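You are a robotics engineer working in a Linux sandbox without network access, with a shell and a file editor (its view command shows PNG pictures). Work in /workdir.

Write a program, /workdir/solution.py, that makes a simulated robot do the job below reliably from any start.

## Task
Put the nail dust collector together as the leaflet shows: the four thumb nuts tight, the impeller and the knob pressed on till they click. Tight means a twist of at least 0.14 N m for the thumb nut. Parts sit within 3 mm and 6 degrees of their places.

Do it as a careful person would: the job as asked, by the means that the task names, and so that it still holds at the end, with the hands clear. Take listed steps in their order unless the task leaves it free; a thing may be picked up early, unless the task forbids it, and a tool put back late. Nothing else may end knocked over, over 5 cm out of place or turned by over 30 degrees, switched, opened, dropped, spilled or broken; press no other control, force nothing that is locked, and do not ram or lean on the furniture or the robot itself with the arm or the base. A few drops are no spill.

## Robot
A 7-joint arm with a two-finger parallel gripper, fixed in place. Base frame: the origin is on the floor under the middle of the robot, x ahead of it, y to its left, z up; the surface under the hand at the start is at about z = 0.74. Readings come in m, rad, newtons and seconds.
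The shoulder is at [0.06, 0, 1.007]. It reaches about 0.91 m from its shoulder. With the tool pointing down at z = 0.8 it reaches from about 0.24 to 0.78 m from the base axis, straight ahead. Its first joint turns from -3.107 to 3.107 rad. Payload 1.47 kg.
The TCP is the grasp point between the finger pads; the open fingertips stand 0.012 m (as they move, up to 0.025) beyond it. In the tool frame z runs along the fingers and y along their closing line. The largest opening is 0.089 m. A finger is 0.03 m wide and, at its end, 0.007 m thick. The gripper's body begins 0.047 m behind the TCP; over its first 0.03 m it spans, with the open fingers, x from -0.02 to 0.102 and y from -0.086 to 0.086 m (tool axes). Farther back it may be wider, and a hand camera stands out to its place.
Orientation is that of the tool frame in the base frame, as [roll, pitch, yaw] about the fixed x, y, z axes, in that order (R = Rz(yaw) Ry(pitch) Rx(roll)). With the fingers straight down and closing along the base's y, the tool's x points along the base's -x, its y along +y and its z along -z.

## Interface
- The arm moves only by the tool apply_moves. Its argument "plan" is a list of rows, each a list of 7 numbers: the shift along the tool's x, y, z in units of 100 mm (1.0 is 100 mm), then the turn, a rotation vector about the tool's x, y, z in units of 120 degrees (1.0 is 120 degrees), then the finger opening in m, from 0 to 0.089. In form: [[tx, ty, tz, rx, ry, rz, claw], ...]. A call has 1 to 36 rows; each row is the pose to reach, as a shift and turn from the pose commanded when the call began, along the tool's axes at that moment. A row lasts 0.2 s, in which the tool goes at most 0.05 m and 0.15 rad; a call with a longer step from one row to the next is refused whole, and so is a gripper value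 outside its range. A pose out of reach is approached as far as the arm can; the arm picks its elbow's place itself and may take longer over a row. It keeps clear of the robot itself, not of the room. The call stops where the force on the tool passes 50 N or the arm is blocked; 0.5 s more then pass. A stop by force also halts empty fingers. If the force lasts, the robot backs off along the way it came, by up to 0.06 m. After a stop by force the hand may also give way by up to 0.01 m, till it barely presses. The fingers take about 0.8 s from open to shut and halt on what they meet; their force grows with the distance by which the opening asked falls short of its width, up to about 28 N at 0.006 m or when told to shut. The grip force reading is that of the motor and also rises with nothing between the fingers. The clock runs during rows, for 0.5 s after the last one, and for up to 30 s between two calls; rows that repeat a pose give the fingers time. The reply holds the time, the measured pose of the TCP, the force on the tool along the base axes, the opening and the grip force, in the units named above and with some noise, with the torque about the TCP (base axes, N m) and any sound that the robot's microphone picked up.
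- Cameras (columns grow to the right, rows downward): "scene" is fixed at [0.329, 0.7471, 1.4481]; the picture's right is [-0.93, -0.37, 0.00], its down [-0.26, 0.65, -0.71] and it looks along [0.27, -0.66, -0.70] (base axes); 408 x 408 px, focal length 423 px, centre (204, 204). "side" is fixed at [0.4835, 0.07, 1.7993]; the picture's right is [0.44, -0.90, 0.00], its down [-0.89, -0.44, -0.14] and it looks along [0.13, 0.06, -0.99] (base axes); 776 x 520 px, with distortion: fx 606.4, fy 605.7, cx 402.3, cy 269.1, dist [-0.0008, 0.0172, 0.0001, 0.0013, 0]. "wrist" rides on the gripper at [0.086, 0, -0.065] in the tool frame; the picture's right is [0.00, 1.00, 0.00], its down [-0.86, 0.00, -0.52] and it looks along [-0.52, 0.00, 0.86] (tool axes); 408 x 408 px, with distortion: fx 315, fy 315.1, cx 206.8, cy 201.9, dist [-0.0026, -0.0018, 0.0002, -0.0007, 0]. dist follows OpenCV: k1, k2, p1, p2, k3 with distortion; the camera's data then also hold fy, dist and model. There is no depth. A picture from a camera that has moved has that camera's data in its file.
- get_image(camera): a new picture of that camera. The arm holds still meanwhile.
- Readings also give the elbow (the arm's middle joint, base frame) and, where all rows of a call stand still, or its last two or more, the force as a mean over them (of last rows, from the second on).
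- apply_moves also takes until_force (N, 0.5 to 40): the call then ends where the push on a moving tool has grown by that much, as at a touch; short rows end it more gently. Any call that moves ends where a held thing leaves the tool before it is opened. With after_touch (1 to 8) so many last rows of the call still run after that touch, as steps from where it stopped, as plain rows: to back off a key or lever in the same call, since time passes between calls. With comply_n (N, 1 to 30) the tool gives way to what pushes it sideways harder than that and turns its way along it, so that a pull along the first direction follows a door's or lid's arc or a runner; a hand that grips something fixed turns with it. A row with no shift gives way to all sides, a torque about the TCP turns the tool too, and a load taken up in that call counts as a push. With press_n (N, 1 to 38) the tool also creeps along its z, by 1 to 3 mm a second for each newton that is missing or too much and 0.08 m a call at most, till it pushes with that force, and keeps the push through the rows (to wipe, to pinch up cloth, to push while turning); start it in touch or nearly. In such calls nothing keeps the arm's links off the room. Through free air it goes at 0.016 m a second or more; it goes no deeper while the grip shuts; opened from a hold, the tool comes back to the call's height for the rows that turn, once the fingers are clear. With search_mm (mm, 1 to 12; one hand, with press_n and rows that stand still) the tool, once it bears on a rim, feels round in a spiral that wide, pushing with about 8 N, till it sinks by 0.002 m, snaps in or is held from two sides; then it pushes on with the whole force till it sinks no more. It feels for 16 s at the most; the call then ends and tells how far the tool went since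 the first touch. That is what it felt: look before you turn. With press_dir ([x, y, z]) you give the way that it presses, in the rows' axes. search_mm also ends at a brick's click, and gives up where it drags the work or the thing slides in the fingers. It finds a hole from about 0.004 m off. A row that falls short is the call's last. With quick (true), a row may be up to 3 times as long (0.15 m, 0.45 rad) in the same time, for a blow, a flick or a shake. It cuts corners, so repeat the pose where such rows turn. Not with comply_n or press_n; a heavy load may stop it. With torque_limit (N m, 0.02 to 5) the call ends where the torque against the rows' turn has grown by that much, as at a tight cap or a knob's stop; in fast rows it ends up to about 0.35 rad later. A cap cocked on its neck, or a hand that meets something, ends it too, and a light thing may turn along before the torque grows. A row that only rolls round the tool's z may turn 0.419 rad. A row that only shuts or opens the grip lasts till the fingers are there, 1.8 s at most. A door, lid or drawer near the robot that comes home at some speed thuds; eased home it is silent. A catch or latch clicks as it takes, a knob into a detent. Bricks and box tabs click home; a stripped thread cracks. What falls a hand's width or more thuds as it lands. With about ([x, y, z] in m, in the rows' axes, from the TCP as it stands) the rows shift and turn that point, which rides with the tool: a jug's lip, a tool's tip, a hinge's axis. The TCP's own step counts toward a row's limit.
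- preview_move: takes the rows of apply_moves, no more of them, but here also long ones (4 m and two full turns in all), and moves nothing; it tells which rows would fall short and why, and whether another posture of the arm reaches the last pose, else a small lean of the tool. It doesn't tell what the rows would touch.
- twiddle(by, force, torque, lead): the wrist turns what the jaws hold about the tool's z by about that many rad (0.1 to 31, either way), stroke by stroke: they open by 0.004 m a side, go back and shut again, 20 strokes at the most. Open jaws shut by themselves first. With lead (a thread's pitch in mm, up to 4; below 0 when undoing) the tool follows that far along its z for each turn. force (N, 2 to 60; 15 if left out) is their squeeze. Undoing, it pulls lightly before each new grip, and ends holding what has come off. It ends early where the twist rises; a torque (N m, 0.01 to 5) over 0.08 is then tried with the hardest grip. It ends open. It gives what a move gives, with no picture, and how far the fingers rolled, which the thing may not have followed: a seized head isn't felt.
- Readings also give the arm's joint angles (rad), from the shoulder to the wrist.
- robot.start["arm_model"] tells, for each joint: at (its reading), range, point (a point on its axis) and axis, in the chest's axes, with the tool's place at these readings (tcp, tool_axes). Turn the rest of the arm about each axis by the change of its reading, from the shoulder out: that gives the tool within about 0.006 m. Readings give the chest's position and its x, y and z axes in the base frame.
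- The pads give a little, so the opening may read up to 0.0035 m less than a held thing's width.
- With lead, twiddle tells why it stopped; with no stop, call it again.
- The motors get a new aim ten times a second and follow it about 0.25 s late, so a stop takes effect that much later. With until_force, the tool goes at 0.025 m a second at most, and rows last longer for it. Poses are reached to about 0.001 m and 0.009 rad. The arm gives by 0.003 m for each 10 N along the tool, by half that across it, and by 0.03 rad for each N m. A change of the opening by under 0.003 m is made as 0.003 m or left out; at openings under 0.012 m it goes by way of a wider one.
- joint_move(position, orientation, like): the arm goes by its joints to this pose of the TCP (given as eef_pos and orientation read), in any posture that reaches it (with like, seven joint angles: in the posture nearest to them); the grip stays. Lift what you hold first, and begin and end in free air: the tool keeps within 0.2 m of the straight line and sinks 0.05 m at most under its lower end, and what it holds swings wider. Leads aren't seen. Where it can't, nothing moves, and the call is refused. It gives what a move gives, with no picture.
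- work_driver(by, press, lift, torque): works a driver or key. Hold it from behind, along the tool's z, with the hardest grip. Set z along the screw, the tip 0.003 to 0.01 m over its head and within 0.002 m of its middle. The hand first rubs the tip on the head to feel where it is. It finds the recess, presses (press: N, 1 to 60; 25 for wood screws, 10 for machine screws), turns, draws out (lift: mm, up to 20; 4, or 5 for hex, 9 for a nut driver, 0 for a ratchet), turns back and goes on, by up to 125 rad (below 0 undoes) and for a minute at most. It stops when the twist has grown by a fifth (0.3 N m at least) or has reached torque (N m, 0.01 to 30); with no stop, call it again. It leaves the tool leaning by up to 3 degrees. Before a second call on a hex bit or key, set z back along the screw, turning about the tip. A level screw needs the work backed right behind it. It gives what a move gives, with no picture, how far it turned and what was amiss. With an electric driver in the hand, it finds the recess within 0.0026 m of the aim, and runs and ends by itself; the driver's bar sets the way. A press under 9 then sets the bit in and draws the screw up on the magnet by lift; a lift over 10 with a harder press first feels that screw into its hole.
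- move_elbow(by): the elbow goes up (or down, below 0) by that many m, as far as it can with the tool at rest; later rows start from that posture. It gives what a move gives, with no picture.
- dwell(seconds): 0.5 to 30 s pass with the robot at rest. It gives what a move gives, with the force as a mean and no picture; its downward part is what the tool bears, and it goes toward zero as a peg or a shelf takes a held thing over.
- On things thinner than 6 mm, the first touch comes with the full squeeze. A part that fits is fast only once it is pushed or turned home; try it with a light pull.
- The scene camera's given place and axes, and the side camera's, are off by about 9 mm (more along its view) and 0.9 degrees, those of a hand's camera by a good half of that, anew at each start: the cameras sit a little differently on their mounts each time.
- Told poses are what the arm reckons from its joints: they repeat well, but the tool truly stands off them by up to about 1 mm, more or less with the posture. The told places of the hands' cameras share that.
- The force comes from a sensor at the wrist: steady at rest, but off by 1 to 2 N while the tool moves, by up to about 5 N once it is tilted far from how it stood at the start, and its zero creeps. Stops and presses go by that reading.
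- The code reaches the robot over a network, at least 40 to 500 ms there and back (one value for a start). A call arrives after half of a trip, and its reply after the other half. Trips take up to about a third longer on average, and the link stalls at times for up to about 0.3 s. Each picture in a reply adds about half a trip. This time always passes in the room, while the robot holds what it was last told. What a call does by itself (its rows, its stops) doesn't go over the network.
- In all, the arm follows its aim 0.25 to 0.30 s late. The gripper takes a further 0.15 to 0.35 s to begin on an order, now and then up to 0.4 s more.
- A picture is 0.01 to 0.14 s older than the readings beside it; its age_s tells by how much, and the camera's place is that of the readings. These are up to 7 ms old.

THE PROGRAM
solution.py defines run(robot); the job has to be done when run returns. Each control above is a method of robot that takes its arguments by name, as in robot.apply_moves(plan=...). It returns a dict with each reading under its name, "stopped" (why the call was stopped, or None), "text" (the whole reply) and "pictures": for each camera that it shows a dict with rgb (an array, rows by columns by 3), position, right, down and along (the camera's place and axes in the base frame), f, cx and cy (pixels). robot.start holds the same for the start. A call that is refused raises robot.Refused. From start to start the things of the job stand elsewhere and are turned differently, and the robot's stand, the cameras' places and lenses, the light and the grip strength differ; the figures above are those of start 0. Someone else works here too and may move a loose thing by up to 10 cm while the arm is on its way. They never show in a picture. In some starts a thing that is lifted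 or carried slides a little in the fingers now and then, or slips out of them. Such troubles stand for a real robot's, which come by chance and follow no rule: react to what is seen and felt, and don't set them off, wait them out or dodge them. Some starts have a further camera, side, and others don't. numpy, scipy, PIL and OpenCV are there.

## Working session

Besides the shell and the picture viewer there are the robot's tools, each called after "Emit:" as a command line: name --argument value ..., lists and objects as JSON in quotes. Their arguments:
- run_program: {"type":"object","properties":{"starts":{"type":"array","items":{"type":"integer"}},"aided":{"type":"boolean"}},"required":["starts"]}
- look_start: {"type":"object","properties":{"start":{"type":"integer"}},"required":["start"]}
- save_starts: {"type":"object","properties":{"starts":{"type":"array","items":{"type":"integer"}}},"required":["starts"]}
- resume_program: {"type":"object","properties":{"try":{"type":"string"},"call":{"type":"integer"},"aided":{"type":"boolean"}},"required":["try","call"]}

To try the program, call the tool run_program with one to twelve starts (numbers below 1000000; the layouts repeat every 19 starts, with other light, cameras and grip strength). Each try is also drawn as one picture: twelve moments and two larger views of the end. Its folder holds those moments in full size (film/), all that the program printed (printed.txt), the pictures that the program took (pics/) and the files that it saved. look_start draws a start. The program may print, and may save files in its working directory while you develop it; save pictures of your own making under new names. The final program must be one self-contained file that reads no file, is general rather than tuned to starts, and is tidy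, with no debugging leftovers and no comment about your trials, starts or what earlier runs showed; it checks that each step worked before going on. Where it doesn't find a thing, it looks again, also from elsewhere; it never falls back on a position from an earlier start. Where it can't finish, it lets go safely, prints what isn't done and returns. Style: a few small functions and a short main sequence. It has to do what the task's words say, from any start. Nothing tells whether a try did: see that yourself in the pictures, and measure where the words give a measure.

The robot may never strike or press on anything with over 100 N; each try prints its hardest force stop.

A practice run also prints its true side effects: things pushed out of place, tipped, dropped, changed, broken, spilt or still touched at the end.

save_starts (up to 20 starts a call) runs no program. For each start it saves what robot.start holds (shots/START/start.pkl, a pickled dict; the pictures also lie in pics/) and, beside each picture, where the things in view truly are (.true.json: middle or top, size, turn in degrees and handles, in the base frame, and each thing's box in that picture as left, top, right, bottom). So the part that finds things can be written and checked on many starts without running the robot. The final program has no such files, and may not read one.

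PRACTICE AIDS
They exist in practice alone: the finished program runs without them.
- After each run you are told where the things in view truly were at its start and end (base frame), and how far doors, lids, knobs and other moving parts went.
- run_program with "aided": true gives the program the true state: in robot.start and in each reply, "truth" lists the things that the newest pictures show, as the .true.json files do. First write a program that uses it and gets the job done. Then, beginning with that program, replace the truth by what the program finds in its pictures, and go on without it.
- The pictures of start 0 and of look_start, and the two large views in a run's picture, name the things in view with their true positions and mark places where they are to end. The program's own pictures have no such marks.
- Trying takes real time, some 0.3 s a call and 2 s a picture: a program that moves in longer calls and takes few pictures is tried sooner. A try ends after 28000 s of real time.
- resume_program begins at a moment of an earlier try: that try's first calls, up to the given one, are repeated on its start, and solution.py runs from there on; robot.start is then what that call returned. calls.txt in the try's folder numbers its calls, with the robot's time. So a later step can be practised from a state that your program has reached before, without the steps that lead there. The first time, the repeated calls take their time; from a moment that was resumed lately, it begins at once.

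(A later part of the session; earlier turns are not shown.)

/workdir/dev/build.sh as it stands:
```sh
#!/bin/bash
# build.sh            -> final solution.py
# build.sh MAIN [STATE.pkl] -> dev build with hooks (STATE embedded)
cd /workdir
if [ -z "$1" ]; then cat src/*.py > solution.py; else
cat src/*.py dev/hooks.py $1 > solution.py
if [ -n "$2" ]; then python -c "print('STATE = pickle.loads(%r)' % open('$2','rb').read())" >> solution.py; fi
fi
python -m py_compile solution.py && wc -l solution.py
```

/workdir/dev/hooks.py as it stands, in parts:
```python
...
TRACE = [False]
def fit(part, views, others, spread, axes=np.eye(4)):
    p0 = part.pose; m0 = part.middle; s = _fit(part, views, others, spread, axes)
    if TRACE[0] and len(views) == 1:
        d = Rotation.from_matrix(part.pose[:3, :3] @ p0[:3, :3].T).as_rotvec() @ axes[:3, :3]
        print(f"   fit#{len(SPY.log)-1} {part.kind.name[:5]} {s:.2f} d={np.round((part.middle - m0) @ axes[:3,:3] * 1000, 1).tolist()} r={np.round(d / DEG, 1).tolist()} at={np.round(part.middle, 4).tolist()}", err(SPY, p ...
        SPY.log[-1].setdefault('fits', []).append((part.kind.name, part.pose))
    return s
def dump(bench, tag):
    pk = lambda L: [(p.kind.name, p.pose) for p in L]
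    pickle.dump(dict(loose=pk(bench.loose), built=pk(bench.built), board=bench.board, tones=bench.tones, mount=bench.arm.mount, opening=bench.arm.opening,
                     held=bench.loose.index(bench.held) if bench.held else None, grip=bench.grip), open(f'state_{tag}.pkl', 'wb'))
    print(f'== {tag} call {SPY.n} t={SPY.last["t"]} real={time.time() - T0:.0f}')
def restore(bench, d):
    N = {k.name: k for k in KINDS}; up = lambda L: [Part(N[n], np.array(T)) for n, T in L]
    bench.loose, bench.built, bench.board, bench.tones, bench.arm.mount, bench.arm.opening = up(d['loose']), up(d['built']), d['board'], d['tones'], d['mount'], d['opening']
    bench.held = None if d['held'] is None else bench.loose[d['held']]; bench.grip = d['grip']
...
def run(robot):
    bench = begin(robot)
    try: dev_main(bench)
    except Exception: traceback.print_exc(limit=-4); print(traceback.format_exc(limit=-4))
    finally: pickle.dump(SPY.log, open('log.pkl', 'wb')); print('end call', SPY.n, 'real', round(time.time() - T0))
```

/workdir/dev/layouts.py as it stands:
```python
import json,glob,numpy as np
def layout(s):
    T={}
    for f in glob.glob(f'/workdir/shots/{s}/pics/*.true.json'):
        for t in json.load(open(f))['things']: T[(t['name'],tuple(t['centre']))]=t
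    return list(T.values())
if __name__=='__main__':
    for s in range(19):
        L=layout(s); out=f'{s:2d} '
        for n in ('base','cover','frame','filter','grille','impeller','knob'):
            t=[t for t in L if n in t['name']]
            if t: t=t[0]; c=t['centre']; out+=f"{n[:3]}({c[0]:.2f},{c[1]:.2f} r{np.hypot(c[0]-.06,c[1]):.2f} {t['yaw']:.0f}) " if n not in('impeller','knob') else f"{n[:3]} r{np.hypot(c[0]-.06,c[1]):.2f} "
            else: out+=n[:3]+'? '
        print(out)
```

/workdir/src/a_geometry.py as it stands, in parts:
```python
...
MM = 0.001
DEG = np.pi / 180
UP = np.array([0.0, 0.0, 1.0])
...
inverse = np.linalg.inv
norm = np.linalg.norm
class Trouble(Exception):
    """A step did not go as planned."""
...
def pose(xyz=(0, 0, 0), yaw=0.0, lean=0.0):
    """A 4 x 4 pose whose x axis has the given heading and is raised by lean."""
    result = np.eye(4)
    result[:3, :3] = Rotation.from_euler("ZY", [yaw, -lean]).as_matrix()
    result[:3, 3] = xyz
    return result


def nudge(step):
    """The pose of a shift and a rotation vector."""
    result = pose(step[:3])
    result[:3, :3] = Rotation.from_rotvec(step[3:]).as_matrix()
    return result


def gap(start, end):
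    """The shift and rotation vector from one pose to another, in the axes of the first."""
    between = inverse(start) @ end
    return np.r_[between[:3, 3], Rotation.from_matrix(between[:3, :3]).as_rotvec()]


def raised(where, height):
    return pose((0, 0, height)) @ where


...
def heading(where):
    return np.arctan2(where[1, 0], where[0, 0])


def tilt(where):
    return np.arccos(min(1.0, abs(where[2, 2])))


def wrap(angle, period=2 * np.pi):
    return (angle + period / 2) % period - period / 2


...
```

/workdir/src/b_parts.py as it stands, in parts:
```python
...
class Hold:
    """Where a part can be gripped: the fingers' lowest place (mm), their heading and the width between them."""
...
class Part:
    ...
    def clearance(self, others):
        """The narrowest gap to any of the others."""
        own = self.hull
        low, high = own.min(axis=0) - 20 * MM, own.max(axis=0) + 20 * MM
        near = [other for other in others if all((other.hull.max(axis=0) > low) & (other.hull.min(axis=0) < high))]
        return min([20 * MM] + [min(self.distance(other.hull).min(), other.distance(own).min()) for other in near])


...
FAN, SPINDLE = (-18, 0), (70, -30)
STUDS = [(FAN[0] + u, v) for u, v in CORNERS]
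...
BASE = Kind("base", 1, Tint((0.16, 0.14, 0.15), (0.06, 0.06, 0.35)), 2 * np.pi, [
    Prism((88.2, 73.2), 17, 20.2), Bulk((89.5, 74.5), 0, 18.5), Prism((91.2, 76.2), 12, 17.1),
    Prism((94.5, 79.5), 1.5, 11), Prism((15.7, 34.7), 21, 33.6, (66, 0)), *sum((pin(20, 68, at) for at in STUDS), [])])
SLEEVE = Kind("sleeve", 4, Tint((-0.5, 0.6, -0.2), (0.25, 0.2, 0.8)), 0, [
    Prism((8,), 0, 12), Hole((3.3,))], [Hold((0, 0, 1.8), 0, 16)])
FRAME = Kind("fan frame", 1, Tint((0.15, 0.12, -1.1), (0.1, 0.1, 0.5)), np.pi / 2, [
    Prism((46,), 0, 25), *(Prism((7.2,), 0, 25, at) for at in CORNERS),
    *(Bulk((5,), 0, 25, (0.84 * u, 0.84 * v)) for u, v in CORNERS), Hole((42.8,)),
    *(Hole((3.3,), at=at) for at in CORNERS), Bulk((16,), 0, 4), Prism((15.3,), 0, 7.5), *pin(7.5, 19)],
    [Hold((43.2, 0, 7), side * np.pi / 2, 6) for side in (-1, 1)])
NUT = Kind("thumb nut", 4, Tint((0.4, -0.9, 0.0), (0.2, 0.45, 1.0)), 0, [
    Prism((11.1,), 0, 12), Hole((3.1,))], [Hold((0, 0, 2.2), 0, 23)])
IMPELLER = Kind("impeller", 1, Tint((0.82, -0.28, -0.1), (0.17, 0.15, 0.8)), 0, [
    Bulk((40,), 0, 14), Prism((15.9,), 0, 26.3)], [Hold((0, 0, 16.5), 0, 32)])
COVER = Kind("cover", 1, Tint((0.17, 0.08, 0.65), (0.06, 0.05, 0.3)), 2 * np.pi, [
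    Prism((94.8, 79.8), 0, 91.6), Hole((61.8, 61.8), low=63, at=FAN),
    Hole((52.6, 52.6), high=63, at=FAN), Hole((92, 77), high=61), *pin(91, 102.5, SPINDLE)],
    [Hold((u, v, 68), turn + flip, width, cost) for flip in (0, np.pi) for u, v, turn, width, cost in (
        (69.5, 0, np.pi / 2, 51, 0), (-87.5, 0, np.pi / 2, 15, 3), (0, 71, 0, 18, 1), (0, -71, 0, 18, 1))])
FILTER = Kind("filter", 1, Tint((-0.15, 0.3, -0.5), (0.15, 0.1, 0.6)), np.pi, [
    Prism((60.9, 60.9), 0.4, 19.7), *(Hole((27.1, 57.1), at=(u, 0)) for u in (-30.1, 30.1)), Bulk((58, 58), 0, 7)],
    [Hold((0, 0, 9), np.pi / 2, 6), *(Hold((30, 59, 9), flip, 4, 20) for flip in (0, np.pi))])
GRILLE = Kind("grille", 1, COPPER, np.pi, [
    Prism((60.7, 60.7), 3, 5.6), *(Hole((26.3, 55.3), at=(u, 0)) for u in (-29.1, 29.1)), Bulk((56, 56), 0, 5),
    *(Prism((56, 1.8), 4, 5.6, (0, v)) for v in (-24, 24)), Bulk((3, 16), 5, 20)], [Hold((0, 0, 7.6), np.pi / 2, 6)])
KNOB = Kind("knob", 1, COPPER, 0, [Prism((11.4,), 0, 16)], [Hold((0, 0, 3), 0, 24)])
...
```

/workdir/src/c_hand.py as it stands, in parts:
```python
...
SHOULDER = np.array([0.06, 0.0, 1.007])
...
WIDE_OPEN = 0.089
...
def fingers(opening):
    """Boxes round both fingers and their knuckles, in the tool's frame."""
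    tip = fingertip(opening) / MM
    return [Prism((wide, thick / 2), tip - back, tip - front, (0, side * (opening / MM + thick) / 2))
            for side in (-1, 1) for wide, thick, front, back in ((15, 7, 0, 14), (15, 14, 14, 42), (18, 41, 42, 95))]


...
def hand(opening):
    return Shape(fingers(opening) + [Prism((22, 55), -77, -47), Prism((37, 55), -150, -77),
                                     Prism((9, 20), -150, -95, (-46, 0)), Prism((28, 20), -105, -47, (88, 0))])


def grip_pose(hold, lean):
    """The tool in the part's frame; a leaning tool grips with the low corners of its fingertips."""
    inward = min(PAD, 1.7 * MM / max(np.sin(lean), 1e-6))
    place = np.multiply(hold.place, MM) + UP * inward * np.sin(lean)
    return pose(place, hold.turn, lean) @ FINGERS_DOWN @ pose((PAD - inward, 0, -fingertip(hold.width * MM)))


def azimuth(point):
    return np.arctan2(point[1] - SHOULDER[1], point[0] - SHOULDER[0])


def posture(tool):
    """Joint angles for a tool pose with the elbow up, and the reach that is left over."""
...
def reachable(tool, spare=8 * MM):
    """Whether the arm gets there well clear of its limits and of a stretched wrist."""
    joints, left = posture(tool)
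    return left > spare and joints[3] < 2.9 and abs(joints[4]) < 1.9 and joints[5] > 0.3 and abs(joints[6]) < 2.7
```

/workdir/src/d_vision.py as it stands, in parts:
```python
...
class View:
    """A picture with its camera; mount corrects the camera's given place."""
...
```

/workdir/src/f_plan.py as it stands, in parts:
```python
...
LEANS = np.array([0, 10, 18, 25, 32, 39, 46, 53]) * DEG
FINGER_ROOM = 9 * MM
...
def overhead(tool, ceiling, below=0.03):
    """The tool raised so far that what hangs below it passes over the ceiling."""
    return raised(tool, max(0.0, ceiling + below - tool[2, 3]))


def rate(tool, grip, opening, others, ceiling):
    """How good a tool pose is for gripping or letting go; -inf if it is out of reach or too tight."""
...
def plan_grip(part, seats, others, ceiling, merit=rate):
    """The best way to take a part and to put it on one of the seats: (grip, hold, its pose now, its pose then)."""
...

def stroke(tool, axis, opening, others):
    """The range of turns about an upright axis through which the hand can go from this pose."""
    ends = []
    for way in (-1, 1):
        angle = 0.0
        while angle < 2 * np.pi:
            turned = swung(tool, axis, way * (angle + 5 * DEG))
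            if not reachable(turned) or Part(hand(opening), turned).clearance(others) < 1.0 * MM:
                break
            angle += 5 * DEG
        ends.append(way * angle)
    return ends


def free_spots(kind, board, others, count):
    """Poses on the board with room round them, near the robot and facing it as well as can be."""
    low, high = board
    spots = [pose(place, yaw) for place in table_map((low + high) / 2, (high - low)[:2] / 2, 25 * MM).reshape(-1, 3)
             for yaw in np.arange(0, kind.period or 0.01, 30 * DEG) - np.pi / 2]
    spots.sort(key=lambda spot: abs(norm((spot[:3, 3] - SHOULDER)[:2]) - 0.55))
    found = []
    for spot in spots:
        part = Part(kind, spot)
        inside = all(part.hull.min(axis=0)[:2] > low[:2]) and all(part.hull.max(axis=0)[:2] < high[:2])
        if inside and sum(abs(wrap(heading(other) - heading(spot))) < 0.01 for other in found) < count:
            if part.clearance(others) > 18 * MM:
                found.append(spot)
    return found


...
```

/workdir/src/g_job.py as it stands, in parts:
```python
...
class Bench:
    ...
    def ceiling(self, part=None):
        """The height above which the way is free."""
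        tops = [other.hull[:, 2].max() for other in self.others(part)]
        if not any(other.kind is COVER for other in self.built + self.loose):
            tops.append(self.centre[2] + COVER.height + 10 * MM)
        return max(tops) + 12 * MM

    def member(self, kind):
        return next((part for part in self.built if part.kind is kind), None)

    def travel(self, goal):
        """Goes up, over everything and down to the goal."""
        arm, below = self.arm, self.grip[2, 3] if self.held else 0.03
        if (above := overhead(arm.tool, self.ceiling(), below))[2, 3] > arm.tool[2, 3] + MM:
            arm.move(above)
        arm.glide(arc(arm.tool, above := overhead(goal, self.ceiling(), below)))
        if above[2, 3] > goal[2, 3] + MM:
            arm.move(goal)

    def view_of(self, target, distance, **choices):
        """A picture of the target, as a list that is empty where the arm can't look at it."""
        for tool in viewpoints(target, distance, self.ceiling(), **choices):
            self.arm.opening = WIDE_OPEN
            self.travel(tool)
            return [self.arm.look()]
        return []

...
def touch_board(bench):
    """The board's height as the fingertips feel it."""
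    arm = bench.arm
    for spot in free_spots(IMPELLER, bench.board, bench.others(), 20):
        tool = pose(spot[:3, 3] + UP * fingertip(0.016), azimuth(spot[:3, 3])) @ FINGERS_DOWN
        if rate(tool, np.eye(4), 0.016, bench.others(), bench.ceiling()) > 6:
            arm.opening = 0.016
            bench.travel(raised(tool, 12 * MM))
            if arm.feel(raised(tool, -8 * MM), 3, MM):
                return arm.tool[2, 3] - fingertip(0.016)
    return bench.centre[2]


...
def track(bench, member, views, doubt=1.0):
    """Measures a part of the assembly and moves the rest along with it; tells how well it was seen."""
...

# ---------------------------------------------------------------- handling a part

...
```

```bash
cd /workdir && ls runs/012_start2 runs/013_start2 && cat runs/012_start2/printed.txt | cut -c1-200 | tail -50 && cat dev/data.py dev/fits.py dev/t_plan.py
```

```text
runs/012_start2:
calls.log
calls.txt
film
film.png
log.pkl
pics
printed.txt
solution.py
state_0.pkl
state_1.pkl
state_2.pkl
state_3.pkl
state_r.pkl

runs/013_start2:
calls.log
calls.txt
film
film.png
log.pkl
pics
printed.txt
solution.py
[[0.545, -0.0525, 0.748], [0.875, 0.6375, 0.748]] ['bas', 'cov', 'fil', 'gri', 'fan', 'imp', 'sle', 'sle', 'sle', 'sle', 'thu', 'thu', 'thu', 'thu', 'kno'] [-2.9  5.6  1.7  6.9 -9.7  4.8]
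== r call 17 t=38.2 real=58
   fit#7 sleev 0.92 d=[-0.0, 0.0, -0.0] r=[0.0, 0.0, 0.0] at=[0.6319, 0.3746, 0.7539] truth[0.631, 0.374, 0.754] y79.0 t0
   fit#8 sleev 0.98 d=[-0.5, -0.2, 0.5] r=[-0.0, -0.6, 0.0] at=[0.81, 0.3613, 0.8352] truth[0.809, 0.361, 0.836] y20.0 t0
   fit#8 base 0.99 d=[-0.1, -0.2, 0.0] r=[0.0, 0.0, 0.0] at=[0.7688, 0.3027, 0.7817] truth[0.768, 0.302, 0.782] y-90.0 t0
== 0 call 64 t=127.0 real=193
   fit#9 sleev 0.91 d=[0.1, 0.0, -0.0] r=[0.0, 0.0, 0.0] at=[0.639, 0.3426, 0.7539] truth[0.638, 0.342, 0.754] y-90.0 t0
   fit#10 sleev 0.88 d=[-1.0, -0.2, 0.7] r=[-0.0, -0.8, 0.0] at=[0.8098, 0.2793, 0.8348] truth[0.809, 0.279, 0.835] y-165.0 t0
   fit#10 base 0.98 d=[-0.1, -0.2, 0.0] r=[0.0, 0.0, 0.0] at=[0.7688, 0.3025, 0.7817] truth[0.768, 0.302, 0.782] y-90.0 t0
== 1 call 87 t=166.7 real=262
   fit#11 sleev 0.92 d=[0.1, -0.4, -0.0] r=[0.0, 0.0, 0.0] at=[0.6391, 0.2523, 0.7539] truth[0.638, 0.252, 0.754] y-90.0 t0
   fit#12 sleev 0.95 d=[0.2, -0.1, 0.8] r=[-0.0, -0.3, 0.0] at=[0.7281, 0.3622, 0.8346] truth[0.728, 0.362, 0.835] y-150.0 t1
   fit#12 base 0.99 d=[-0.2, -0.0, 0.1] r=[0.0, 0.0, 0.0] at=[0.7686, 0.3024, 0.7818] truth[0.768, 0.302, 0.782] y-90.0 t0
== 2 call 110 t=205.9 real=323
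   fit#13 sleev 0.89 d=[-0.1, 0.0, -0.0] r=[0.0, 0.0, 0.0] at=[0.6429, 0.2087, 0.7539] truth[0.642, 0.208, 0.754] y-87.0 t0
   fit#14 sleev 0.92 d=[-1.8, -0.3, 0.3] r=[-0.0, -0.1, 0.0] at=[0.7264, 0.2786, 0.8356] truth[0.726, 0.279, 0.836] y-148.0 t0
   fit#14 base 0.90 d=[-0.0, -0.0, 0.2] r=[0.0, 0.0, -0.0] at=[0.7686, 0.3024, 0.782] truth[0.768, 0.302, 0.782] y-90.0 t0
== 3 call 157 t=268.5 real=427
   fit#15 fan f 0.95 d=[0.0, -0.1, -0.3] r=[0.7, 0.1, -0.0] at=[0.6148, 0.6224, 0.7597] truth[0.614, 0.622, 0.76] y-48.0 t0
   fit#16 fan f 0.36 d=[2.9, 0.4, -1.0] r=[0.2, 0.7, -0.2] at=[0.7707, 0.3198, 0.8444] truth[0.773, 0.32, 0.845] y-97.0 t2
Traceback (most recent call last):
  File "solution.py", line 999, in dev_main
    assemble(bench, step); dump(bench, i)
    ~~~~~~~~^^^^^^^^^^^^^
  File "solution.py", line 934, in assemble
    seated = insert(bench, step, goal)
  File "solution.py", line 899, in insert
    check_grip(bench, view)
    ~~~~~~~~~~^^^^^^^^^^^^^
  File "solution.py", line 839, in check_grip
    raise Trouble(f"the {part.kind.name} has shifted in the fingers")
<run_path>.Trouble: the fan frame has shifted in the fingers
Traceback (most recent call last):
  File "solution.py", line 999, in dev_main
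    assemble(bench, step); dump(bench, i)
    ~~~~~~~~^^^^^^^^^^^^^
  File "solution.py", line 934, in assemble
    seated = insert(bench, step, goal)
  File "solution.py", line 899, in insert
    check_grip(bench, view)
    ~~~~~~~~~~^^^^^^^^^^^^^
  File "solution.py", line 839, in check_grip
    raise Trouble(f"the {part.kind.name} has shifted in the fingers")
<run_path>.Trouble: the fan frame has shifted in the fingers

end call 172 real 462
import pickle,sys,numpy as np,cv2,glob
exec(''.join(open(f).read() for f in sorted(glob.glob('/workdir/src/*.py'))),globals())
KD=dict(base=BASE,sleeve=SLEEVE,frame=FRAME,nut=NUT,impeller=IMPELLER,cover=COVER,filter=FILTER,grille=GRILLE,knob=KNOB)
def load(s):
    if s==12: return pickle.load(open('/workdir/runs/004_start12/log.pkl','rb'))[:17]+pickle.load(open('/workdir/runs/003_start12/log.pkl','rb'))
    return pickle.load(open(f'/workdir/runs/011_start{s}/log.pkl','rb'))[:-2]
def tpart(t):
    for n,k in KD.items():
        if n in t['name']:
            c=t['centre']; return Part(k,pose((c[0],c[1],t['foot_top_z'][0]),t['yaw']*DEG))
def tparts(L):
    T={}
    for p in L:
        for t in p.get('truth') or []: T[(t['name'],tuple(t['centre']))]=t
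    return [p for p in map(tpart,T.values()) if p]
def toolof(p):
    T=pose(p['p']); T[:3,:3]=p['R']; return T
def mkview(p,mount=np.eye(4)):
    v=View(p,mount,toolof(p),p['o'].get('gripper_width',.089)); v.rgb=p['rgb']; return v
def overlay(v,parts,scale=3,allparts=None,crop=None,gain=1.3):
    im=cv2.resize(np.clip(v.rgb[...,::-1]*gain*(0.6+0.4*v.clear[...,None]),0,255).astype(np.uint8),None,fx=scale,fy=scale,interpolation=cv2.INTER_CUBIC)
    allp=[]
    for q in parts:
        P=apply(q.pose,q.kind.edges); s=v.sees(P,allparts or parts); uv=(v.project(P[s])+.5)*scale-.5; allp.append(uv)
        for u in uv: cv2.circle(im,(int(round(u[0]*16)),int(round(u[1]*16))),14,(0,255,255) if q.kind is not NUT else (255,0,255),-1,cv2.LINE_AA,4)
    if crop:
        uv=np.vstack(allp); c=(uv.min(0)+uv.max(0))/2 if len(uv) else np.array([200,200])*scale
        im=cv2.getRectSubPix(im,(crop,crop),(round(c[0])+.5,round(c[1])+.5))
    return np.ascontiguousarray(im[::-1,::-1])
def grid(ims,cols,out='/workdir/v/a.png'):
    ims=list(ims)
    while len(ims)%cols: ims.append(ims[0]*0)
    cv2.imwrite(out,np.vstack([np.hstack(ims[i:i+cols]) for i in range(0,len(ims),cols)]))
import sys; sys.path.insert(0,'/workdir/dev')
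from data import *
run=sys.argv[1]; L=pickle.load(open(run+'/log.pkl','rb')); N={k.name:k for k in KINDS}
st=sorted(glob.glob(run+'/state_*.pkl')) or [sys.argv[5]]
M=pickle.load(open(st[0],'rb'))['mount']
sc=float(sys.argv[4]) if len(sys.argv)>4 else 1.8
ims=[]
for i in eval(sys.argv[2]):
    F=L[i].get('fits',[]); F=[f for j,f in enumerate(F) if not any(g[0]==f[0] for g in F[j+1:])]
    im=overlay(mkview(L[i],M),[Part(N[n],T) for n,T in F],sc); cv2.putText(im,f"{i} {L[i]['name']}",(3,im.shape[0]-5),0,.5,(0,255,255)); ims.append(im)
grid(ims,int(sys.argv[3]))
import sys,time; sys.path.insert(0,'/workdir/dev')
from data import *
from layouts import layout
def world(s):
    L=layout(s); P=[p for p in map(tpart,L) if p]
    if not any(p.kind is BASE for p in P):
        b={0:(.718,.122-.0),2:(.768,.302)}.get(s)
        import re,json
        P.append(Part(BASE,pose((*BASES[s],.748),-np.pi/2)))
    return P
BASES={0:(.718,.102),2:(.768,.302),3:(.718,.202),5:(.718,.202),6:(.718,.152),7:(.668,.152),10:(.668,.102),13:(.718,.152),17:(.718,.152),18:(.618,.302)}
SE=[(SLEEVE,(*at,20)) for at in STUDS]+[(FRAME,(*FAN,32))]+[(NUT,(*at,57)) for at in STUDS]+[(IMPELLER,(*FAN,40.5)),(COVER,(0,0,12)),(FILTER,(*FAN,76)),(GRILLE,(*FAN,96)),(KNOB,(*SPINDLE,105))]
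for s in map(int,sys.argv[1:]):
    P=world(s); base=[p for p in P if p.kind is BASE][0]; loose=[p for p in P if p is not base]; out=f'{s}: '; t=time.time()
    for k,pl in SE:
        seat=base.pose@pose(np.multiply(pl,MM)); c=[p for p in loose if p.kind is k]
        if not c: out+=' none'; continue
        p=max(c,key=lambda p:norm((p.middle-SHOULDER)[:2])); others=[o for o in P if o is not p]
        ceil=max(o.hull[:,2].max() for o in others)+.012
        r=plan_grip(p,[seat],others,ceil)
        if r is None: out+=f' {k.name[:3]}:FAIL'
        else:
            g,h,a,b=r; rel=lambda T:wrap(heading(T)-azimuth(T[:3,3]))/DEG
            w=min(posture(T)[0][5] for T in arc(overhead(a@g,ceil,g[2,3]),overhead(b@g,ceil,g[2,3])))
            out+=f' {k.name[:3]}:{tilt(g)/DEG:.0f}'+(f'/h{k.holds.index(h)}' if len(k.holds)>1 else '')+(f'!{w:.2f}' if w<.3 else '')
        p.pose=seat; loose.remove(p)
    print(out,round(time.time()-t))
```

View /workdir/start0/pics/000_side.png

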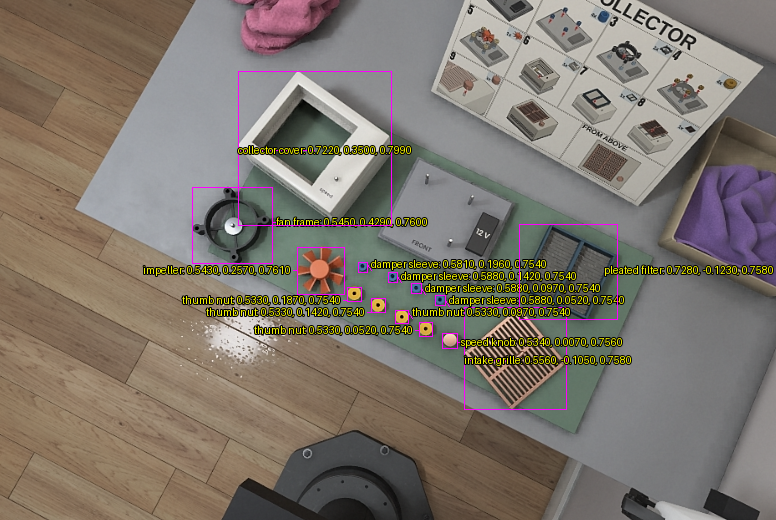

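```bash
cd /workdir && cat > src/e_arm.py <<'EOF'


# ---------------------------------------------------------------- moving

def line(start, end, stride, turn=0.09):
    """Evenly spaced poses on the straight way."""
    step = gap(start, end)
    count = int(max(norm(step[:3]) / stride, norm(step[3:]) / turn)) + 1
    return [start @ nudge(step * share) for share in np.arange(1, count + 1) / count]


def route(start, *legs):
    """Poses along straight legs, each given by its end and its stride."""
    poses = [start]
    for end, stride in legs:
        poses += line(poses[-1], end, stride)
    return poses[1:]


def arc(start, end):
    """Poses on a way round the shoulder that starts and ends gently and keeps the camera off the robot's side."""
    def polar(tool):
        swing = azimuth(tool[:3, 3])
        return np.array([swing, norm((tool[:3, 3] - SHOULDER)[:2]), tool[2, 3], wrap(heading(tool) - swing)])

    first, change = polar(start), polar(end) - polar(start)
    leans = [pose(yaw=-heading(tool)) @ pose(-tool[:3, 3]) @ tool for tool in (start, end)]
    turn = gap(*leans)
    count = int(max(norm(change[:3]) / 0.028, (abs(change[0] + change[3]) + norm(turn)) / 0.09)) + 2
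    poses = []
    for share in (1 - np.cos(np.linspace(0, np.pi, count + 1)[1:])) / 2:
        swing, radius, height, yaw = first + share * change
        place = [SHOULDER[0] + radius * np.cos(swing), SHOULDER[1] + radius * np.sin(swing), height]
        poses.append(pose(place, swing + yaw) @ leans[0] @ nudge(turn * share))
    return poses


class Arm:
    """The robot's controls in terms of tool poses, and its latest readings."""

    def __init__(self, robot):
        self.robot, self.opening, self.mount, self.sounds = robot, WIDE_OPEN, np.eye(4), ""
        self.note(robot.start)

    def note(self, reply):
        self.tool = pose(reply["eef_pos"])
        self.tool[:3, :3] = Rotation.from_euler("xyz", reply["orientation"]).as_matrix()
        self.force, self.torque = np.array(reply["wrist_force"]), np.array(reply["torque"])
        self.aim, self.width, self.stopped = self.tool, reply["gripper_width"], reply["stopped"]
        self.sounds += str(reply.get("heard") or "")

    def follow(self, poses, **options):
        """Runs through the poses; False if that was stopped on the way.

        Rows count from the pose last commanded, which is reckoned along and drawn towards the measured one."""
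        while poses:
            turns = np.cumsum([norm(gap(*pair)[3:]) for pair in zip([self.aim] + poses, poses[:36])])
            start, batch, poses = self.aim, poses[:sum(turns < 3.1)], poses[sum(turns < 3.1):]
            steps = [gap(start, goal) / np.repeat([0.1, 120 * DEG], 3) for goal in batch]
            self.note(self.robot.apply_moves(plan=[[*map(float, step), self.opening] for step in steps], **options))
            if self.stopped:
                return False
            left = gap(batch[-1], self.tool)
            if norm(left[:3]) < 5 * MM and "press_n" not in options:
                trust = min(0.3 + norm(gap(start, batch[-1])[:3]) / 0.15, 1.0)
                self.aim = batch[-1] @ nudge(left * np.repeat([trust, 0.3], 3))
        return True

    def glide(self, poses):
        """Runs through poses in free air."""
        if not self.follow(poses):
            raise Trouble(f"the arm was stopped: {self.stopped}")
        if norm(gap(self.tool, poses[-1])[:3]) > 6 * MM:
            raise Trouble("a place was out of reach")

    def move(self, goal, stride=15 * MM):
        self.glide(line(self.aim, goal, stride))

    def feel(self, force, *legs):
        """Moves along straight legs and tells whether something was touched."""
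        return not self.follow(route(self.aim, *legs), until_force=force)

    def grip(self, opening):
        self.opening = float(np.clip(opening, 0, WIDE_OPEN))
        self.follow([self.aim])

    def bear_down(self, force, rows=10):
        """Pushes straight down and gives way sideways."""
        self.follow([self.aim] * rows, press_n=force, press_dir=(-UP @ self.aim[:3, :3]).tolist(), comply_n=2)

    def unfold(self, goal):
        """Goes by the joints to the posture with the elbow up and the camera away from the robot."""
        angles = Rotation.from_matrix(goal[:3, :3]).as_euler("xyz")
        self.note(self.robot.joint_move(position=goal[:3, 3].tolist(), orientation=angles.tolist(),
                                        like=posture(goal)[0].tolist()))

    def look(self):
        return View(self.robot.get_image(camera="wrist")["pictures"]["wrist"], self.mount, self.tool, self.width)
EOF
python - <<'EOF'
import re
p='/workdir/src/b_parts.py'; s=open(p).read()
s=s.replace("[Hold((43.2, 0, 7), side * np.pi / 2, 6) for side in (-1, 1)])","[Hold((0, 0, 9), turn * DEG, 5) for turn in range(0, 90, 15)])")
open(p,'w').write(s)
p='/workdir/src/f_plan.py'; s=open(p).read()
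a=s.index('def stroke('); b=s.index('def free_spots')
s=s[:a]+'''def plan_strokes(seat, others):
    """A grip on a nut and the longest falling row of headings through which the hand can turn it."""
    hold, plans = NUT.holds[0], []
    yaws = azimuth(seat[:3, 3]) + np.arange(150, -151, -5) * DEG
    for lean in LEANS:
        grip, run = grip_pose(hold, lean), []
        for yaw in yaws:
            tool = pose(seat[:3, 3], yaw) @ grip
            free = reachable(tool) and Part(hand(hold.width * MM + FINGER_ROOM), tool).clearance(others) > MM
            run = (run + [yaw])[-31:] if free else []
            plans.append((len(run) - lean / (4 * DEG) - 0.1 * abs(yaw - yaws[45]), grip, run))
    _, grip, run = max(plans, key=lambda plan: plan[0] if len(plan[2]) > 6 else -np.inf)
    if len(run) <= 6:
        raise Trouble("there is no room to turn the thumb nut")
    return grip, run[0], run[-1]


'''+s[b:]
open(p,'w').write(s)
p='/workdir/src/g_job.py'; s=open(p).read()
a=s.index('    def travel('); b=s.index('    def view_of')
s=s[:a]+'''    def above(self, tool):
        return overhead(tool, self.ceiling(), max(self.grip[2, 3], 0.03) if self.held else 0.03)

    def travel(self, goal):
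        """Goes up, over everything and down to the goal."""
        start, end = self.above(self.arm.aim), self.above(goal)
        self.arm.glide(line(self.arm.aim, start, 15 * MM) + arc(start, end) + line(end, goal, 15 * MM))

'''+s[b:]
s=s.replace("if arm.feel(raised(tool, -8 * MM), 3, MM):","if arm.feel(3, (raised(tool, -8 * MM), MM)):")
a=s.index('# ---------------------------------------------------------------- handling a part')
open(p,'w').write(s[:a].rstrip('\n')+'\n')
EOF
cat > src/h_handle.py <<'EOF'


# ---------------------------------------------------------------- handling a part

def pick_up(bench, part, grip, hold):
    """Looks at the part from above, grips it and checks that it is between the fingers."""
    arm, loose = bench.arm, 1 if part.kind.period else 0
    arm.opening = WIDE_OPEN
    bench.travel(overhead(part.pose @ grip, bench.ceiling(), 0.03))
    if fit(part, [arm.look()], bench.others(part), (2, 2, 0.3, 0.5 * loose, 0.5 * loose, loose)) < 0.5:
        raise Trouble(f"the {part.kind.name} is not where it was")
    goal, depth = part.pose @ grip, part.kind.height - hold.place[2] * MM
    arm.grip(hold.width * MM + FINGER_ROOM)
    arm.move(raised(goal, depth + 8 * MM))
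    if arm.feel(5, (goal, 3 * MM)) and arm.tool[2, 3] > goal[2, 3] + 1.5 * MM:
        raise Trouble(f"the fingers met something at the {part.kind.name}")
    placed = grip @ nudge(gap(goal, arm.tool) * (1, 0, 1, 0, 1, 0))
    arm.grip(0)
    if abs(arm.width - hold.width * MM) > 3.5 * MM:
        raise Trouble(f"the {part.kind.name} was not gripped")
    bench.held, bench.grip = part, placed


def check_grip(bench, view):
    """Measures how the held part sits in the fingers, allowing for a slip."""
    arm, kind = bench.arm, bench.held.kind
    wide = 1 if kind.period else 0
    firm, slid = (Part(kind, arm.tool @ inverse(bench.grip)) for _ in range(2))
    firm_share = fit(firm, [view], [], (0.4, 0.3, 0.3, 0.5 * wide, 0.7, 0.7 * wide), arm.tool)
    slid_share = fit(slid, [view], [], (3, 0.5 + wide, 3, 1.5 * wide, 4, 3 * wide), arm.tool)
    if slid_share > firm_share + 0.05:
        firm, firm_share = slid, fit(slid, [view], [], (0.4, 0.3, 0.3, 0.5 * wide, 0.7, 0.7 * wide), arm.tool)
    if firm_share < 0.5:
        raise Trouble(f"the {kind.name} has shifted in the fingers")
    bench.held.pose, bench.grip = firm.pose, inverse(firm.pose) @ arm.tool


def let_go(bench):
    """Opens the fingers a little and draws them off upwards."""
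    arm, part = bench.arm, bench.held
    part.pose, bench.held = arm.tool @ inverse(bench.grip), None
    arm.grip(arm.width + FINGER_ROOM)
    arm.move(raised(arm.aim, 35 * MM), 6 * MM)


def set_down(bench, spot):
    """Puts the held part on the board."""
    arm = bench.arm
    bench.travel(bench.above(spot @ bench.grip))
    check_grip(bench, arm.look())
    goal = spot @ bench.grip
    arm.move(raised(goal, 20 * MM))
    arm.feel(4, (raised(goal, -6 * MM), 1.5 * MM))
    let_go(bench)


def fetch(bench, kind, seat):
    """Takes a part so that it can go on its seat, by way of a free spot if need be; returns its pose there."""
    for _ in range(4):
        candidates = sorted((part for part in bench.loose if part.kind is kind),
                            key=lambda part: norm(part.middle - seat[:3, 3]))
        if not candidates:
            raise Trouble(f"no {kind.name} was found")
        for part in candidates:
            if plan := plan_grip(part, [seat], bench.others(part), bench.ceiling()):
                grip, hold, part.pose, goal = plan
                pick_up(bench, part, grip, hold)
                return goal
        rearrange(bench, part, seat)
    raise Trouble(f"the {kind.name} could not be taken in a fitting grip")


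def rearrange(bench, part, seat):
    """Moves a part to a free spot nearer the robot, turned as far as may be the way that it has to sit."""
    def merit(tool, grip, *rest):
        turn = wrap(heading(tool @ inverse(grip)) - heading(seat), part.kind.period or 0.01)
        return rate(tool, grip, *rest) - 12 * abs(turn)

    others = bench.others(part)
    plan = plan_grip(part, free_spots(part.kind, bench.board, others, 3), others, bench.ceiling(), merit)
    if not plan:
        raise Trouble(f"the {part.kind.name} is out of reach")
    grip, hold, part.pose, spot = plan
    pick_up(bench, part, grip, hold)
    set_down(bench, spot)
EOF
cat > src/i_steps.py <<'EOF'


# ---------------------------------------------------------------- the steps of the leaflet

PROBES = [(0, 0, 0)] + [(ring * 0.8 * MM * np.cos(angle), ring * 0.8 * MM * np.sin(angle), 0) for ring in (1, 2, 3)
                        for angle in np.linspace(0, 2 * np.pi, 6 * ring, endpoint=False)]


def insert(bench, step, goal):
    """Brings the held part down on its seat, feeling for the way in."""
    arm, carrier, entry = bench.arm, bench.member(step.carrier), step.entry * MM
    goal = inverse(carrier.pose) @ goal

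    def take_aim():
        view = arm.look()
        check_grip(bench, view)
        track(bench, carrier, [view])
        return carrier.pose @ goal @ bench.grip

    bench.travel(bench.above(carrier.pose @ goal @ bench.grip))
    seated = take_aim()
    for count in (7, 19, 37):
        arm.glide(route(arm.aim, (pose((0, 0, arm.aim[2, 3] - seated[2, 3])) @ seated, 3 * MM),
                        (raised(seated, entry + 10 * MM), 10 * MM)))
        seated = take_aim()
        for offset in PROBES[:count]:
            trial = pose(offset) @ seated
            if not arm.feel(3, (raised(arm.aim, 1.5 * MM), 2 * MM), (raised(trial, entry + 1.5 * MM), 3 * MM),
                            (raised(trial, entry - 3.5 * MM), 0.7 * MM)):
                return sink(bench, trial)
        arm.move(raised(arm.aim, 8 * MM))
    raise Trouble(f"the {step.kind.name} does not go on")


def sink(bench, seated):
    """Lowers a part that has found its way in, till it rests."""
    arm = bench.arm
    for force in (4, 6, 8):
        near = raised(seated, min(2 * MM, arm.aim[2, 3] - seated[2, 3]))
        arm.feel(force, (near, 3 * MM), (raised(seated, -4 * MM), 0.8 * MM))
        if arm.tool[2, 3] < seated[2, 3] + 1.5 * MM:
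            return


def check_seat(bench, step, part):
    """Makes sure by a picture that the part sits where it belongs."""
    carrier, loose = bench.member(step.carrier), 1 if part.kind.period else 0
    view = bench.arm.look()
    track(bench, carrier, [view])
    share = fit(part, [view], bench.others(part), (0.7, 0.7, 1.5, loose, loose, loose))
    off = gap(carrier.pose @ pose(np.multiply(step.seat, MM)), part.pose)
    if share < 0.5 or norm(off[:3]) > 2.5 * MM or tilt(part.pose) > 2 * DEG:
        raise Trouble(f"the {part.kind.name} does not sit right")


def twist(arm, axis):
    """The torque about the upright through a point."""
    return (arm.torque + np.cross(arm.tool[:3, 3] - axis, arm.force))[2]


def tighten(bench, nut):
    """Screws a nut down, stroke by stroke, till it takes a firm twist."""
    arm, base = bench.arm, bench.member(BASE)
    axis = np.r_[nut.pose[:2, 3], base.pose[2, 3] + 57 * MM]
    grip, first, last = plan_strokes(pose(axis), bench.others(nut))
    arm.opening = NUT.holds[0].width * MM + FINGER_ROOM

    def sweep(start, end, stride):
        return [pose(axis + UP * (yaw - last) * 0.25 * MM, yaw) @ grip
                for yaw in np.linspace(start, end, int(abs(end - start) / stride) + 2)[1:]]

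    bench.travel(raised(pose(axis, first) @ grip, 25 * MM))
    arm.feel(5, (sweep(first, first, 1)[0], 3 * MM))
    turned = 0.0
    while turned < 60:
        slack, idle = arm.force, twist(arm, axis)
        arm.grip(0)
        push = (arm.force - slack) @ arm.tool[:3, 1]
        done = not arm.follow(sweep(first, last, 0.13 if turned < 28 else 0.04), torque_limit=0.15)
        print(f"   {turned:.1f} w={arm.width} push={push:.1f} F={np.round(arm.force - slack, 1)} tw={twist(arm, axis) - idle:.3f}", arm.stopped or "")
        if done:
            break
        turned += first - last
        axis += arm.tool[:3, 1] * 0
        arm.opening = NUT.holds[0].width * MM + FINGER_ROOM
        arm.glide([arm.aim] + sweep(last, first, 0.13))


@dataclass
class Step:
    """A part, the part that carries it, its seat on that (mm) and how far above the seat the two first meet."""
    kind: Kind
    carrier: Kind
    seat: tuple
    entry: float


STEPS = [*(Step(SLEEVE, BASE, (*at, 20), 48) for at in STUDS),
         Step(FRAME, BASE, (*FAN, 32), 36),
         *(Step(NUT, BASE, (*at, 63), 5) for at in STUDS),
         Step(IMPELLER, FRAME, (0, 0, 9.5), 9.5),
         Step(COVER, BASE, (0, 0, 12), 8),
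         Step(FILTER, COVER, (*FAN, 64), 28),
         Step(GRILLE, COVER, (*FAN, 84), 8),
         Step(KNOB, COVER, (*SPINDLE, 93), 10)]


def assemble(bench, step):
    goal = fetch(bench, step.kind, bench.member(step.carrier).pose @ pose(np.multiply(step.seat, MM)))
    part = bench.held
    insert(bench, step, goal)
    let_go(bench)
    check_seat(bench, step, part)
    bench.loose.remove(part)
    bench.built.append(part)
    return part
EOF
cat > dev/m3.py <<'EOF'
def dev_main(bench):
    restore(bench, STATE); TRACE[0] = True
    assemble(bench, STEPS[4]); dump(bench, 4)
    assemble(bench, STEPS[5]); dump(bench, '5a')
EOF
sed -i 's/except Exception: traceback.print_exc(limit=-4); print(traceback.format_exc(limit=-4))/except Exception: print(traceback.format_exc(limit=-2))/' dev/hooks.py
dev/build.sh dev/m3.py runs/012_start2/state_3.pkl
```

```text
1082 solution.py
```

Emit:
resume_program --try "012_start2" --call 157 --aided true

```text
start 2: the program ran to its end; ended at 338 s after 31 calls; force stops 0; side effects: none; picture: runs/014_start2/film.png
truly, at the start (base frame, m): damper sleeve middle [0.631, 0.374, 0.754], turned 79.0 degrees; damper sleeve middle [0.638, 0.342, 0.754], turned -90.0 degrees; damper sleeve middle [0.642, 0.208, 0.754], turned -87.0 degrees; damper sleeve middle [0.638, 0.252, 0.754], turned -90.0 degrees; fan frame middle [0.614, 0.622, 0.76], turned -48.0 degrees; collector cover middle [0.778, 0.537, 0.799], turned -90.0 degrees; pleated filter middle [0.761, 0.072, 0.758], turned 118.0 degrees; intake grille middle [0.575, 0.057, 0.758], turned -5.0 degrees; thumb nut middle [0.583, 0.387, 0.754], turned -90.0 degrees; thumb nut middle [0.583, 0.342, 0.754], turned -90.0 degrees; thumb nut middle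 [0.583, 0.297, 0.754], turned -90.0 degrees; thumb nut middle [0.587, 0.159, 0.754], turned 123.0 degrees; impeller middle [0.593, 0.457, 0.761], turned -90.0 degrees; speed knob middle [0.632, 0.162, 0.756], turned -134.0 degrees
truly, at the end (base frame, m): damper sleeve middle [0.809, 0.361, 0.774], turned 43.0 degrees; damper sleeve middle [0.81, 0.279, 0.774], turned -165.0 degrees; damper sleeve middle [0.727, 0.28, 0.774], turned -148.0 degrees; damper sleeve middle [0.728, 0.362, 0.774], turned -150.0 degrees; fan frame middle [0.768, 0.321, 0.792], turned -90.0 degrees; collector cover middle [0.778, 0.537, 0.799], turned -90.0 degrees; pleated filter middle [0.761, 0.072, 0.758], turned 118.0 degrees; intake grille middle [0.575, 0.057, 0.758], turned -5.0 degrees; thumb nut middle [0.583, 0.387, 0.754], turned -90.0 degrees; thumb nut middle [0.809, 0.361, 0.817], turned -159.0 degrees; thumb nut middle [0.583, 0.297, 0.754], turned -90.0 degrees; thumb nut middle [0.587, 0.159, 0.754], turned 123.0 degrees; impeller middle [0.593, 0.457, 0.761], turned -90.0 degrees; speed knob middle [0.632, 0.162, 0.756], turned -134.0 degrees; collector base middle [0.768, 0.302, 0.782], turned -90.0 degrees; collector work board middle [0.703, 0.302, 0.744], turned -90.0 degrees
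   fit#0 fan f 0.95 d=[0.0, 0.0, -0.3] r=[0.7, 0.1, 0.0] at=[0.6149, 0.6226, 0.7597] truth[0.614, 0.622, 0.76] y-48.0 t0
   fit#1 fan f 0.91 d=[-0.2, -0.4, -0.4] r=[0.2, 0.1, 0.2] at=[0.7682, 0.3208, 0.8761] truth[0.767, 0.321, 0.876] y-90.0 t0
   fit#1 fan f 0.90 d=[-0.1, -0.4, -0.5] r=[0.2, 0.1, 0.2] at=[0.7682, 0.3209, 0.8762] truth[0.767, 0.321, 0.876] y-90.0 t0
   fit#1 base 0.83 d=[0.6, 0.2, -0.0] r=[0.0, 0.0, 0.1] at=[0.7691, 0.3027, 0.782] truth[0.768, 0.302, 0.782] y-90.0 t0
   fit#2 fan f 0.92 d=[0.0, 0.3, -0.0] r=[-0.0, -0.1, 0.1] at=[0.7684, 0.3203, 0.838] truth[0.768, 0.32, 0.838] y-90.0 t0
   fit#2 fan f 0.92 d=[0.0, 0.3, -0.1] r=[0.0, -0.2, 0.1] at=[0.7684, 0.3202, 0.838] truth[0.768, 0.32, 0.838] y-90.0 t0
   fit#2 base 0.87 d=[-0.4, 0.2, -0.2] r=[0.0, 0.0, -0.0] at=[0.7687, 0.3029, 0.7817] truth[0.768, 0.302, 0.782] y-90.0 t0
   fit#3 base 0.81 d=[0.3, -0.2, 0.2] r=[0.0, 0.0, -0.0] at=[0.769, 0.3027, 0.7819] truth[0.768, 0.302, 0.782] y-90.0 t0
   fit#3 fan f 0.92 d=[0.1, 0.4, 0.2] r=[0.0, 0.1, 0.2] at=[0.7688, 0.321, 0.7922] truth[0.768, 0.321, 0.792] y-90.0 t0
== 4 call 15 t=303.3 real=122
   fit#4 thumb 0.93 d=[-0.1, -0.0, -0.0] r=[0.0, 0.0, 0.0] at=[0.5839, 0.3425, 0.7542] truth[0.583, 0.342, 0.754] y-90.0 t0
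   fit#5 thumb 0.93 d=[0.5, 0.1, 0.2] r=[0.0, -0.7, -0.0] at=[0.8112, 0.3621, 0.8694] truth[0.81, 0.362, 0.869] y-164.0 t1
   fit#5 thumb 0.93 d=[0.9, 0.2, -0.2] r=[-0.0, -1.7, 0.0] at=[0.8113, 0.3622, 0.87] truth[0.81, 0.362, 0.869] y-164.0 t1
   fit#5 base 0.99 d=[-0.0, -0.3, 0.0] r=[0.0, 0.0, 0.0] at=[0.769, 0.3024, 0.7819] truth[0.768, 0.302, 0.782] y-90.0 t0
   fit#6 thumb 0.93 d=[0.5, -0.3, 0.2] r=[0.0, -0.3, -0.0] at=[0.8102, 0.3618, 0.8316] truth[0.809, 0.362, 0.831] y-164.0 t1
   fit#6 thumb 0.93 d=[1.2, -0.3, -0.4] r=[0.0, -0.9, -0.0] at=[0.8103, 0.362, 0.8325] truth[0.809, 0.362, 0.831] y-164.0 t1
   fit#6 base 0.90 d=[0.1, 0.2, 0.0] r=[0.0, 0.0, 0.0] at=[0.7691, 0.3026, 0.782] truth[0.768, 0.302, 0.782] y-90.0 t0
   fit#7 base 0.96 d=[-0.1, -0.1, 0.1] r=[0.0, 0.0, -0.0] at=[0.769, 0.3025, 0.7821] truth[0.768, 0.302, 0.782] y-90.0 t0
   fit#7 thumb 0.88 d=[-0.5, -0.2, 1.1] r=[0.0, 0.0, 0.0] at=[0.8103, 0.362, 0.8186] truth[0.809, 0.361, 0.817] y-159.0 t0
== 5a call 31 t=337.6 real=228
end call 31 real 228
```

```bash
cd /workdir && tail -2 runs/014_start2/calls.txt | cut -c1-150; cut -c1-230 runs/014_start2/calls.log | sed -n '8,14p;24,31p'
cat > dev/m4.py <<'EOF'
def dev_main(bench):
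    restore(bench, STATE); TRACE[0] = True
    nut = bench.built[-1]
    g, a, b = plan_strokes(pose(np.r_[nut.pose[:2, 3], .805]), bench.others(nut)); print(tilt(g) / DEG, a / DEG, b / DEG)
    tighten(bench, nut); dump(bench, '5')
EOF
dev/build.sh dev/m4.py runs/014_start2/state_5a.pkl
```

```text
187 337.6 s apply_moves
188 337.7 s get_image
8 PIC 1
9 apply {'plan': 5} t=291.0 p=[0.7655, 0.3203, 0.8631] o=[3.133, -0.564, 0.005] F=[0.4, -0.7, -0.9] T=[0.09, 0.05, 0.06] w=0.006 q=[0.593, 0.885, -0.19, 1.246, -0.243, 0.538, 0.686] 
10 PIC 2
11 apply {'plan': 13, 'until_force': 3} t=294.9 p=[0.7661, 0.3204, 0.8507] o=[3.133, -0.564, 0.003] F=[0.2, -0.6, -0.7] T=[0.08, 0.05, 0.05] w=0.006 q=[0.593, 0.906, -0.192, 1.246, -0.244, 0.517, 0.695] 
12 apply {'plan': 19, 'until_force': 4} t=299.6 p=[0.7658, 0.3206, 0.8172] o=[3.135, -0.564, 0.011] F=[0.5, -0.6, 0.5] T=[0.11, 0.05, 0.03] w=0.006 q=[0.593, 0.96, -0.197, 1.251, -0.248, 0.456, 0.707] stopped in row 19: the force 
13 apply {'plan': 1} t=301.3 p=[0.7658, 0.3206, 0.8172] o=[3.135, -0.564, 0.011] F=[0.3, -0.5, 0.0] T=[0.06, 0.04, 0.04] w=0.0148 q=[0.593, 0.96, -0.197, 1.251, -0.248, 0.456, 0.707] mean force: [0.4, -0.57, 0.22]
14 apply {'plan': 6} t=303.3 p=[0.7657, 0.3216, 0.8524] o=[3.135, -0.564, 0.011] F=[0.2, -0.6, 0.0] T=[0.08, 0.03, 0.04] w=0.0148 q=[0.592, 0.902, -0.188, 1.248, -0.243, 0.515, 0.684] 
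24 apply {'plan': 5} t=326.1 p=[0.807, 0.3599, 0.8571] o=[3.14, -0.571, 0.525] F=[0.1, -0.6, 0.1] T=[0.06, 0.03, 0.04] w=0.0239 q=[0.349, 1.133, 0.195, 0.845, -0.178, 0.607, -0.026] 
25 PIC 6
26 apply {'plan': 13, 'until_force': 3} t=330.0 p=[0.807, 0.3601, 0.8468] o=[3.139, -0.58, 0.525] F=[-0.9, -1.3, 0.4] T=[-0.12, 0.14, -0.01] w=0.0237 q=[0.349, 1.14, 0.194, 0.867, -0.18, 0.569, -0.024] stopped in row 13: the force
27 apply {'plan': 10, 'until_force': 3} t=332.7 p=[0.8071, 0.3602, 0.844] o=[3.141, -0.58, 0.525] F=[0.3, -0.6, 0.1] T=[0.05, 0.07, 0.06] w=0.0237 q=[0.349, 1.145, 0.194, 0.866, -0.178, 0.567, -0.024] 
28 apply {'plan': 8, 'until_force': 4} t=334.1 p=[0.8075, 0.3601, 0.843] o=[-3.14, -0.576, 0.524] F=[0.1, -0.2, -0.2] T=[0.06, 0.01, 0.01] w=0.0237 q=[0.349, 1.152, 0.195, 0.855, -0.176, 0.574, -0.028] stopped in row 3: the force 
29 apply {'plan': 1} t=335.6 p=[0.8076, 0.36, 0.843] o=[-3.14, -0.575, 0.532] F=[0.2, -0.6, 0.2] T=[0.06, 0.04, 0.05] w=0.0325 q=[0.346, 1.152, 0.201, 0.853, -0.176, 0.574, -0.04] mean force: [0.13, -0.43, 0.04]
30 apply {'plan': 6} t=337.6 p=[0.8076, 0.3601, 0.8771] o=[-3.14, -0.575, 0.532] F=[0.6, -0.2, 0.1] T=[0.01, 0.08, 0.03] w=0.0325 q=[0.344, 1.107, 0.206, 0.84, -0.169, 0.637, -0.042] 
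31 PIC 7
1083 solution.py
```

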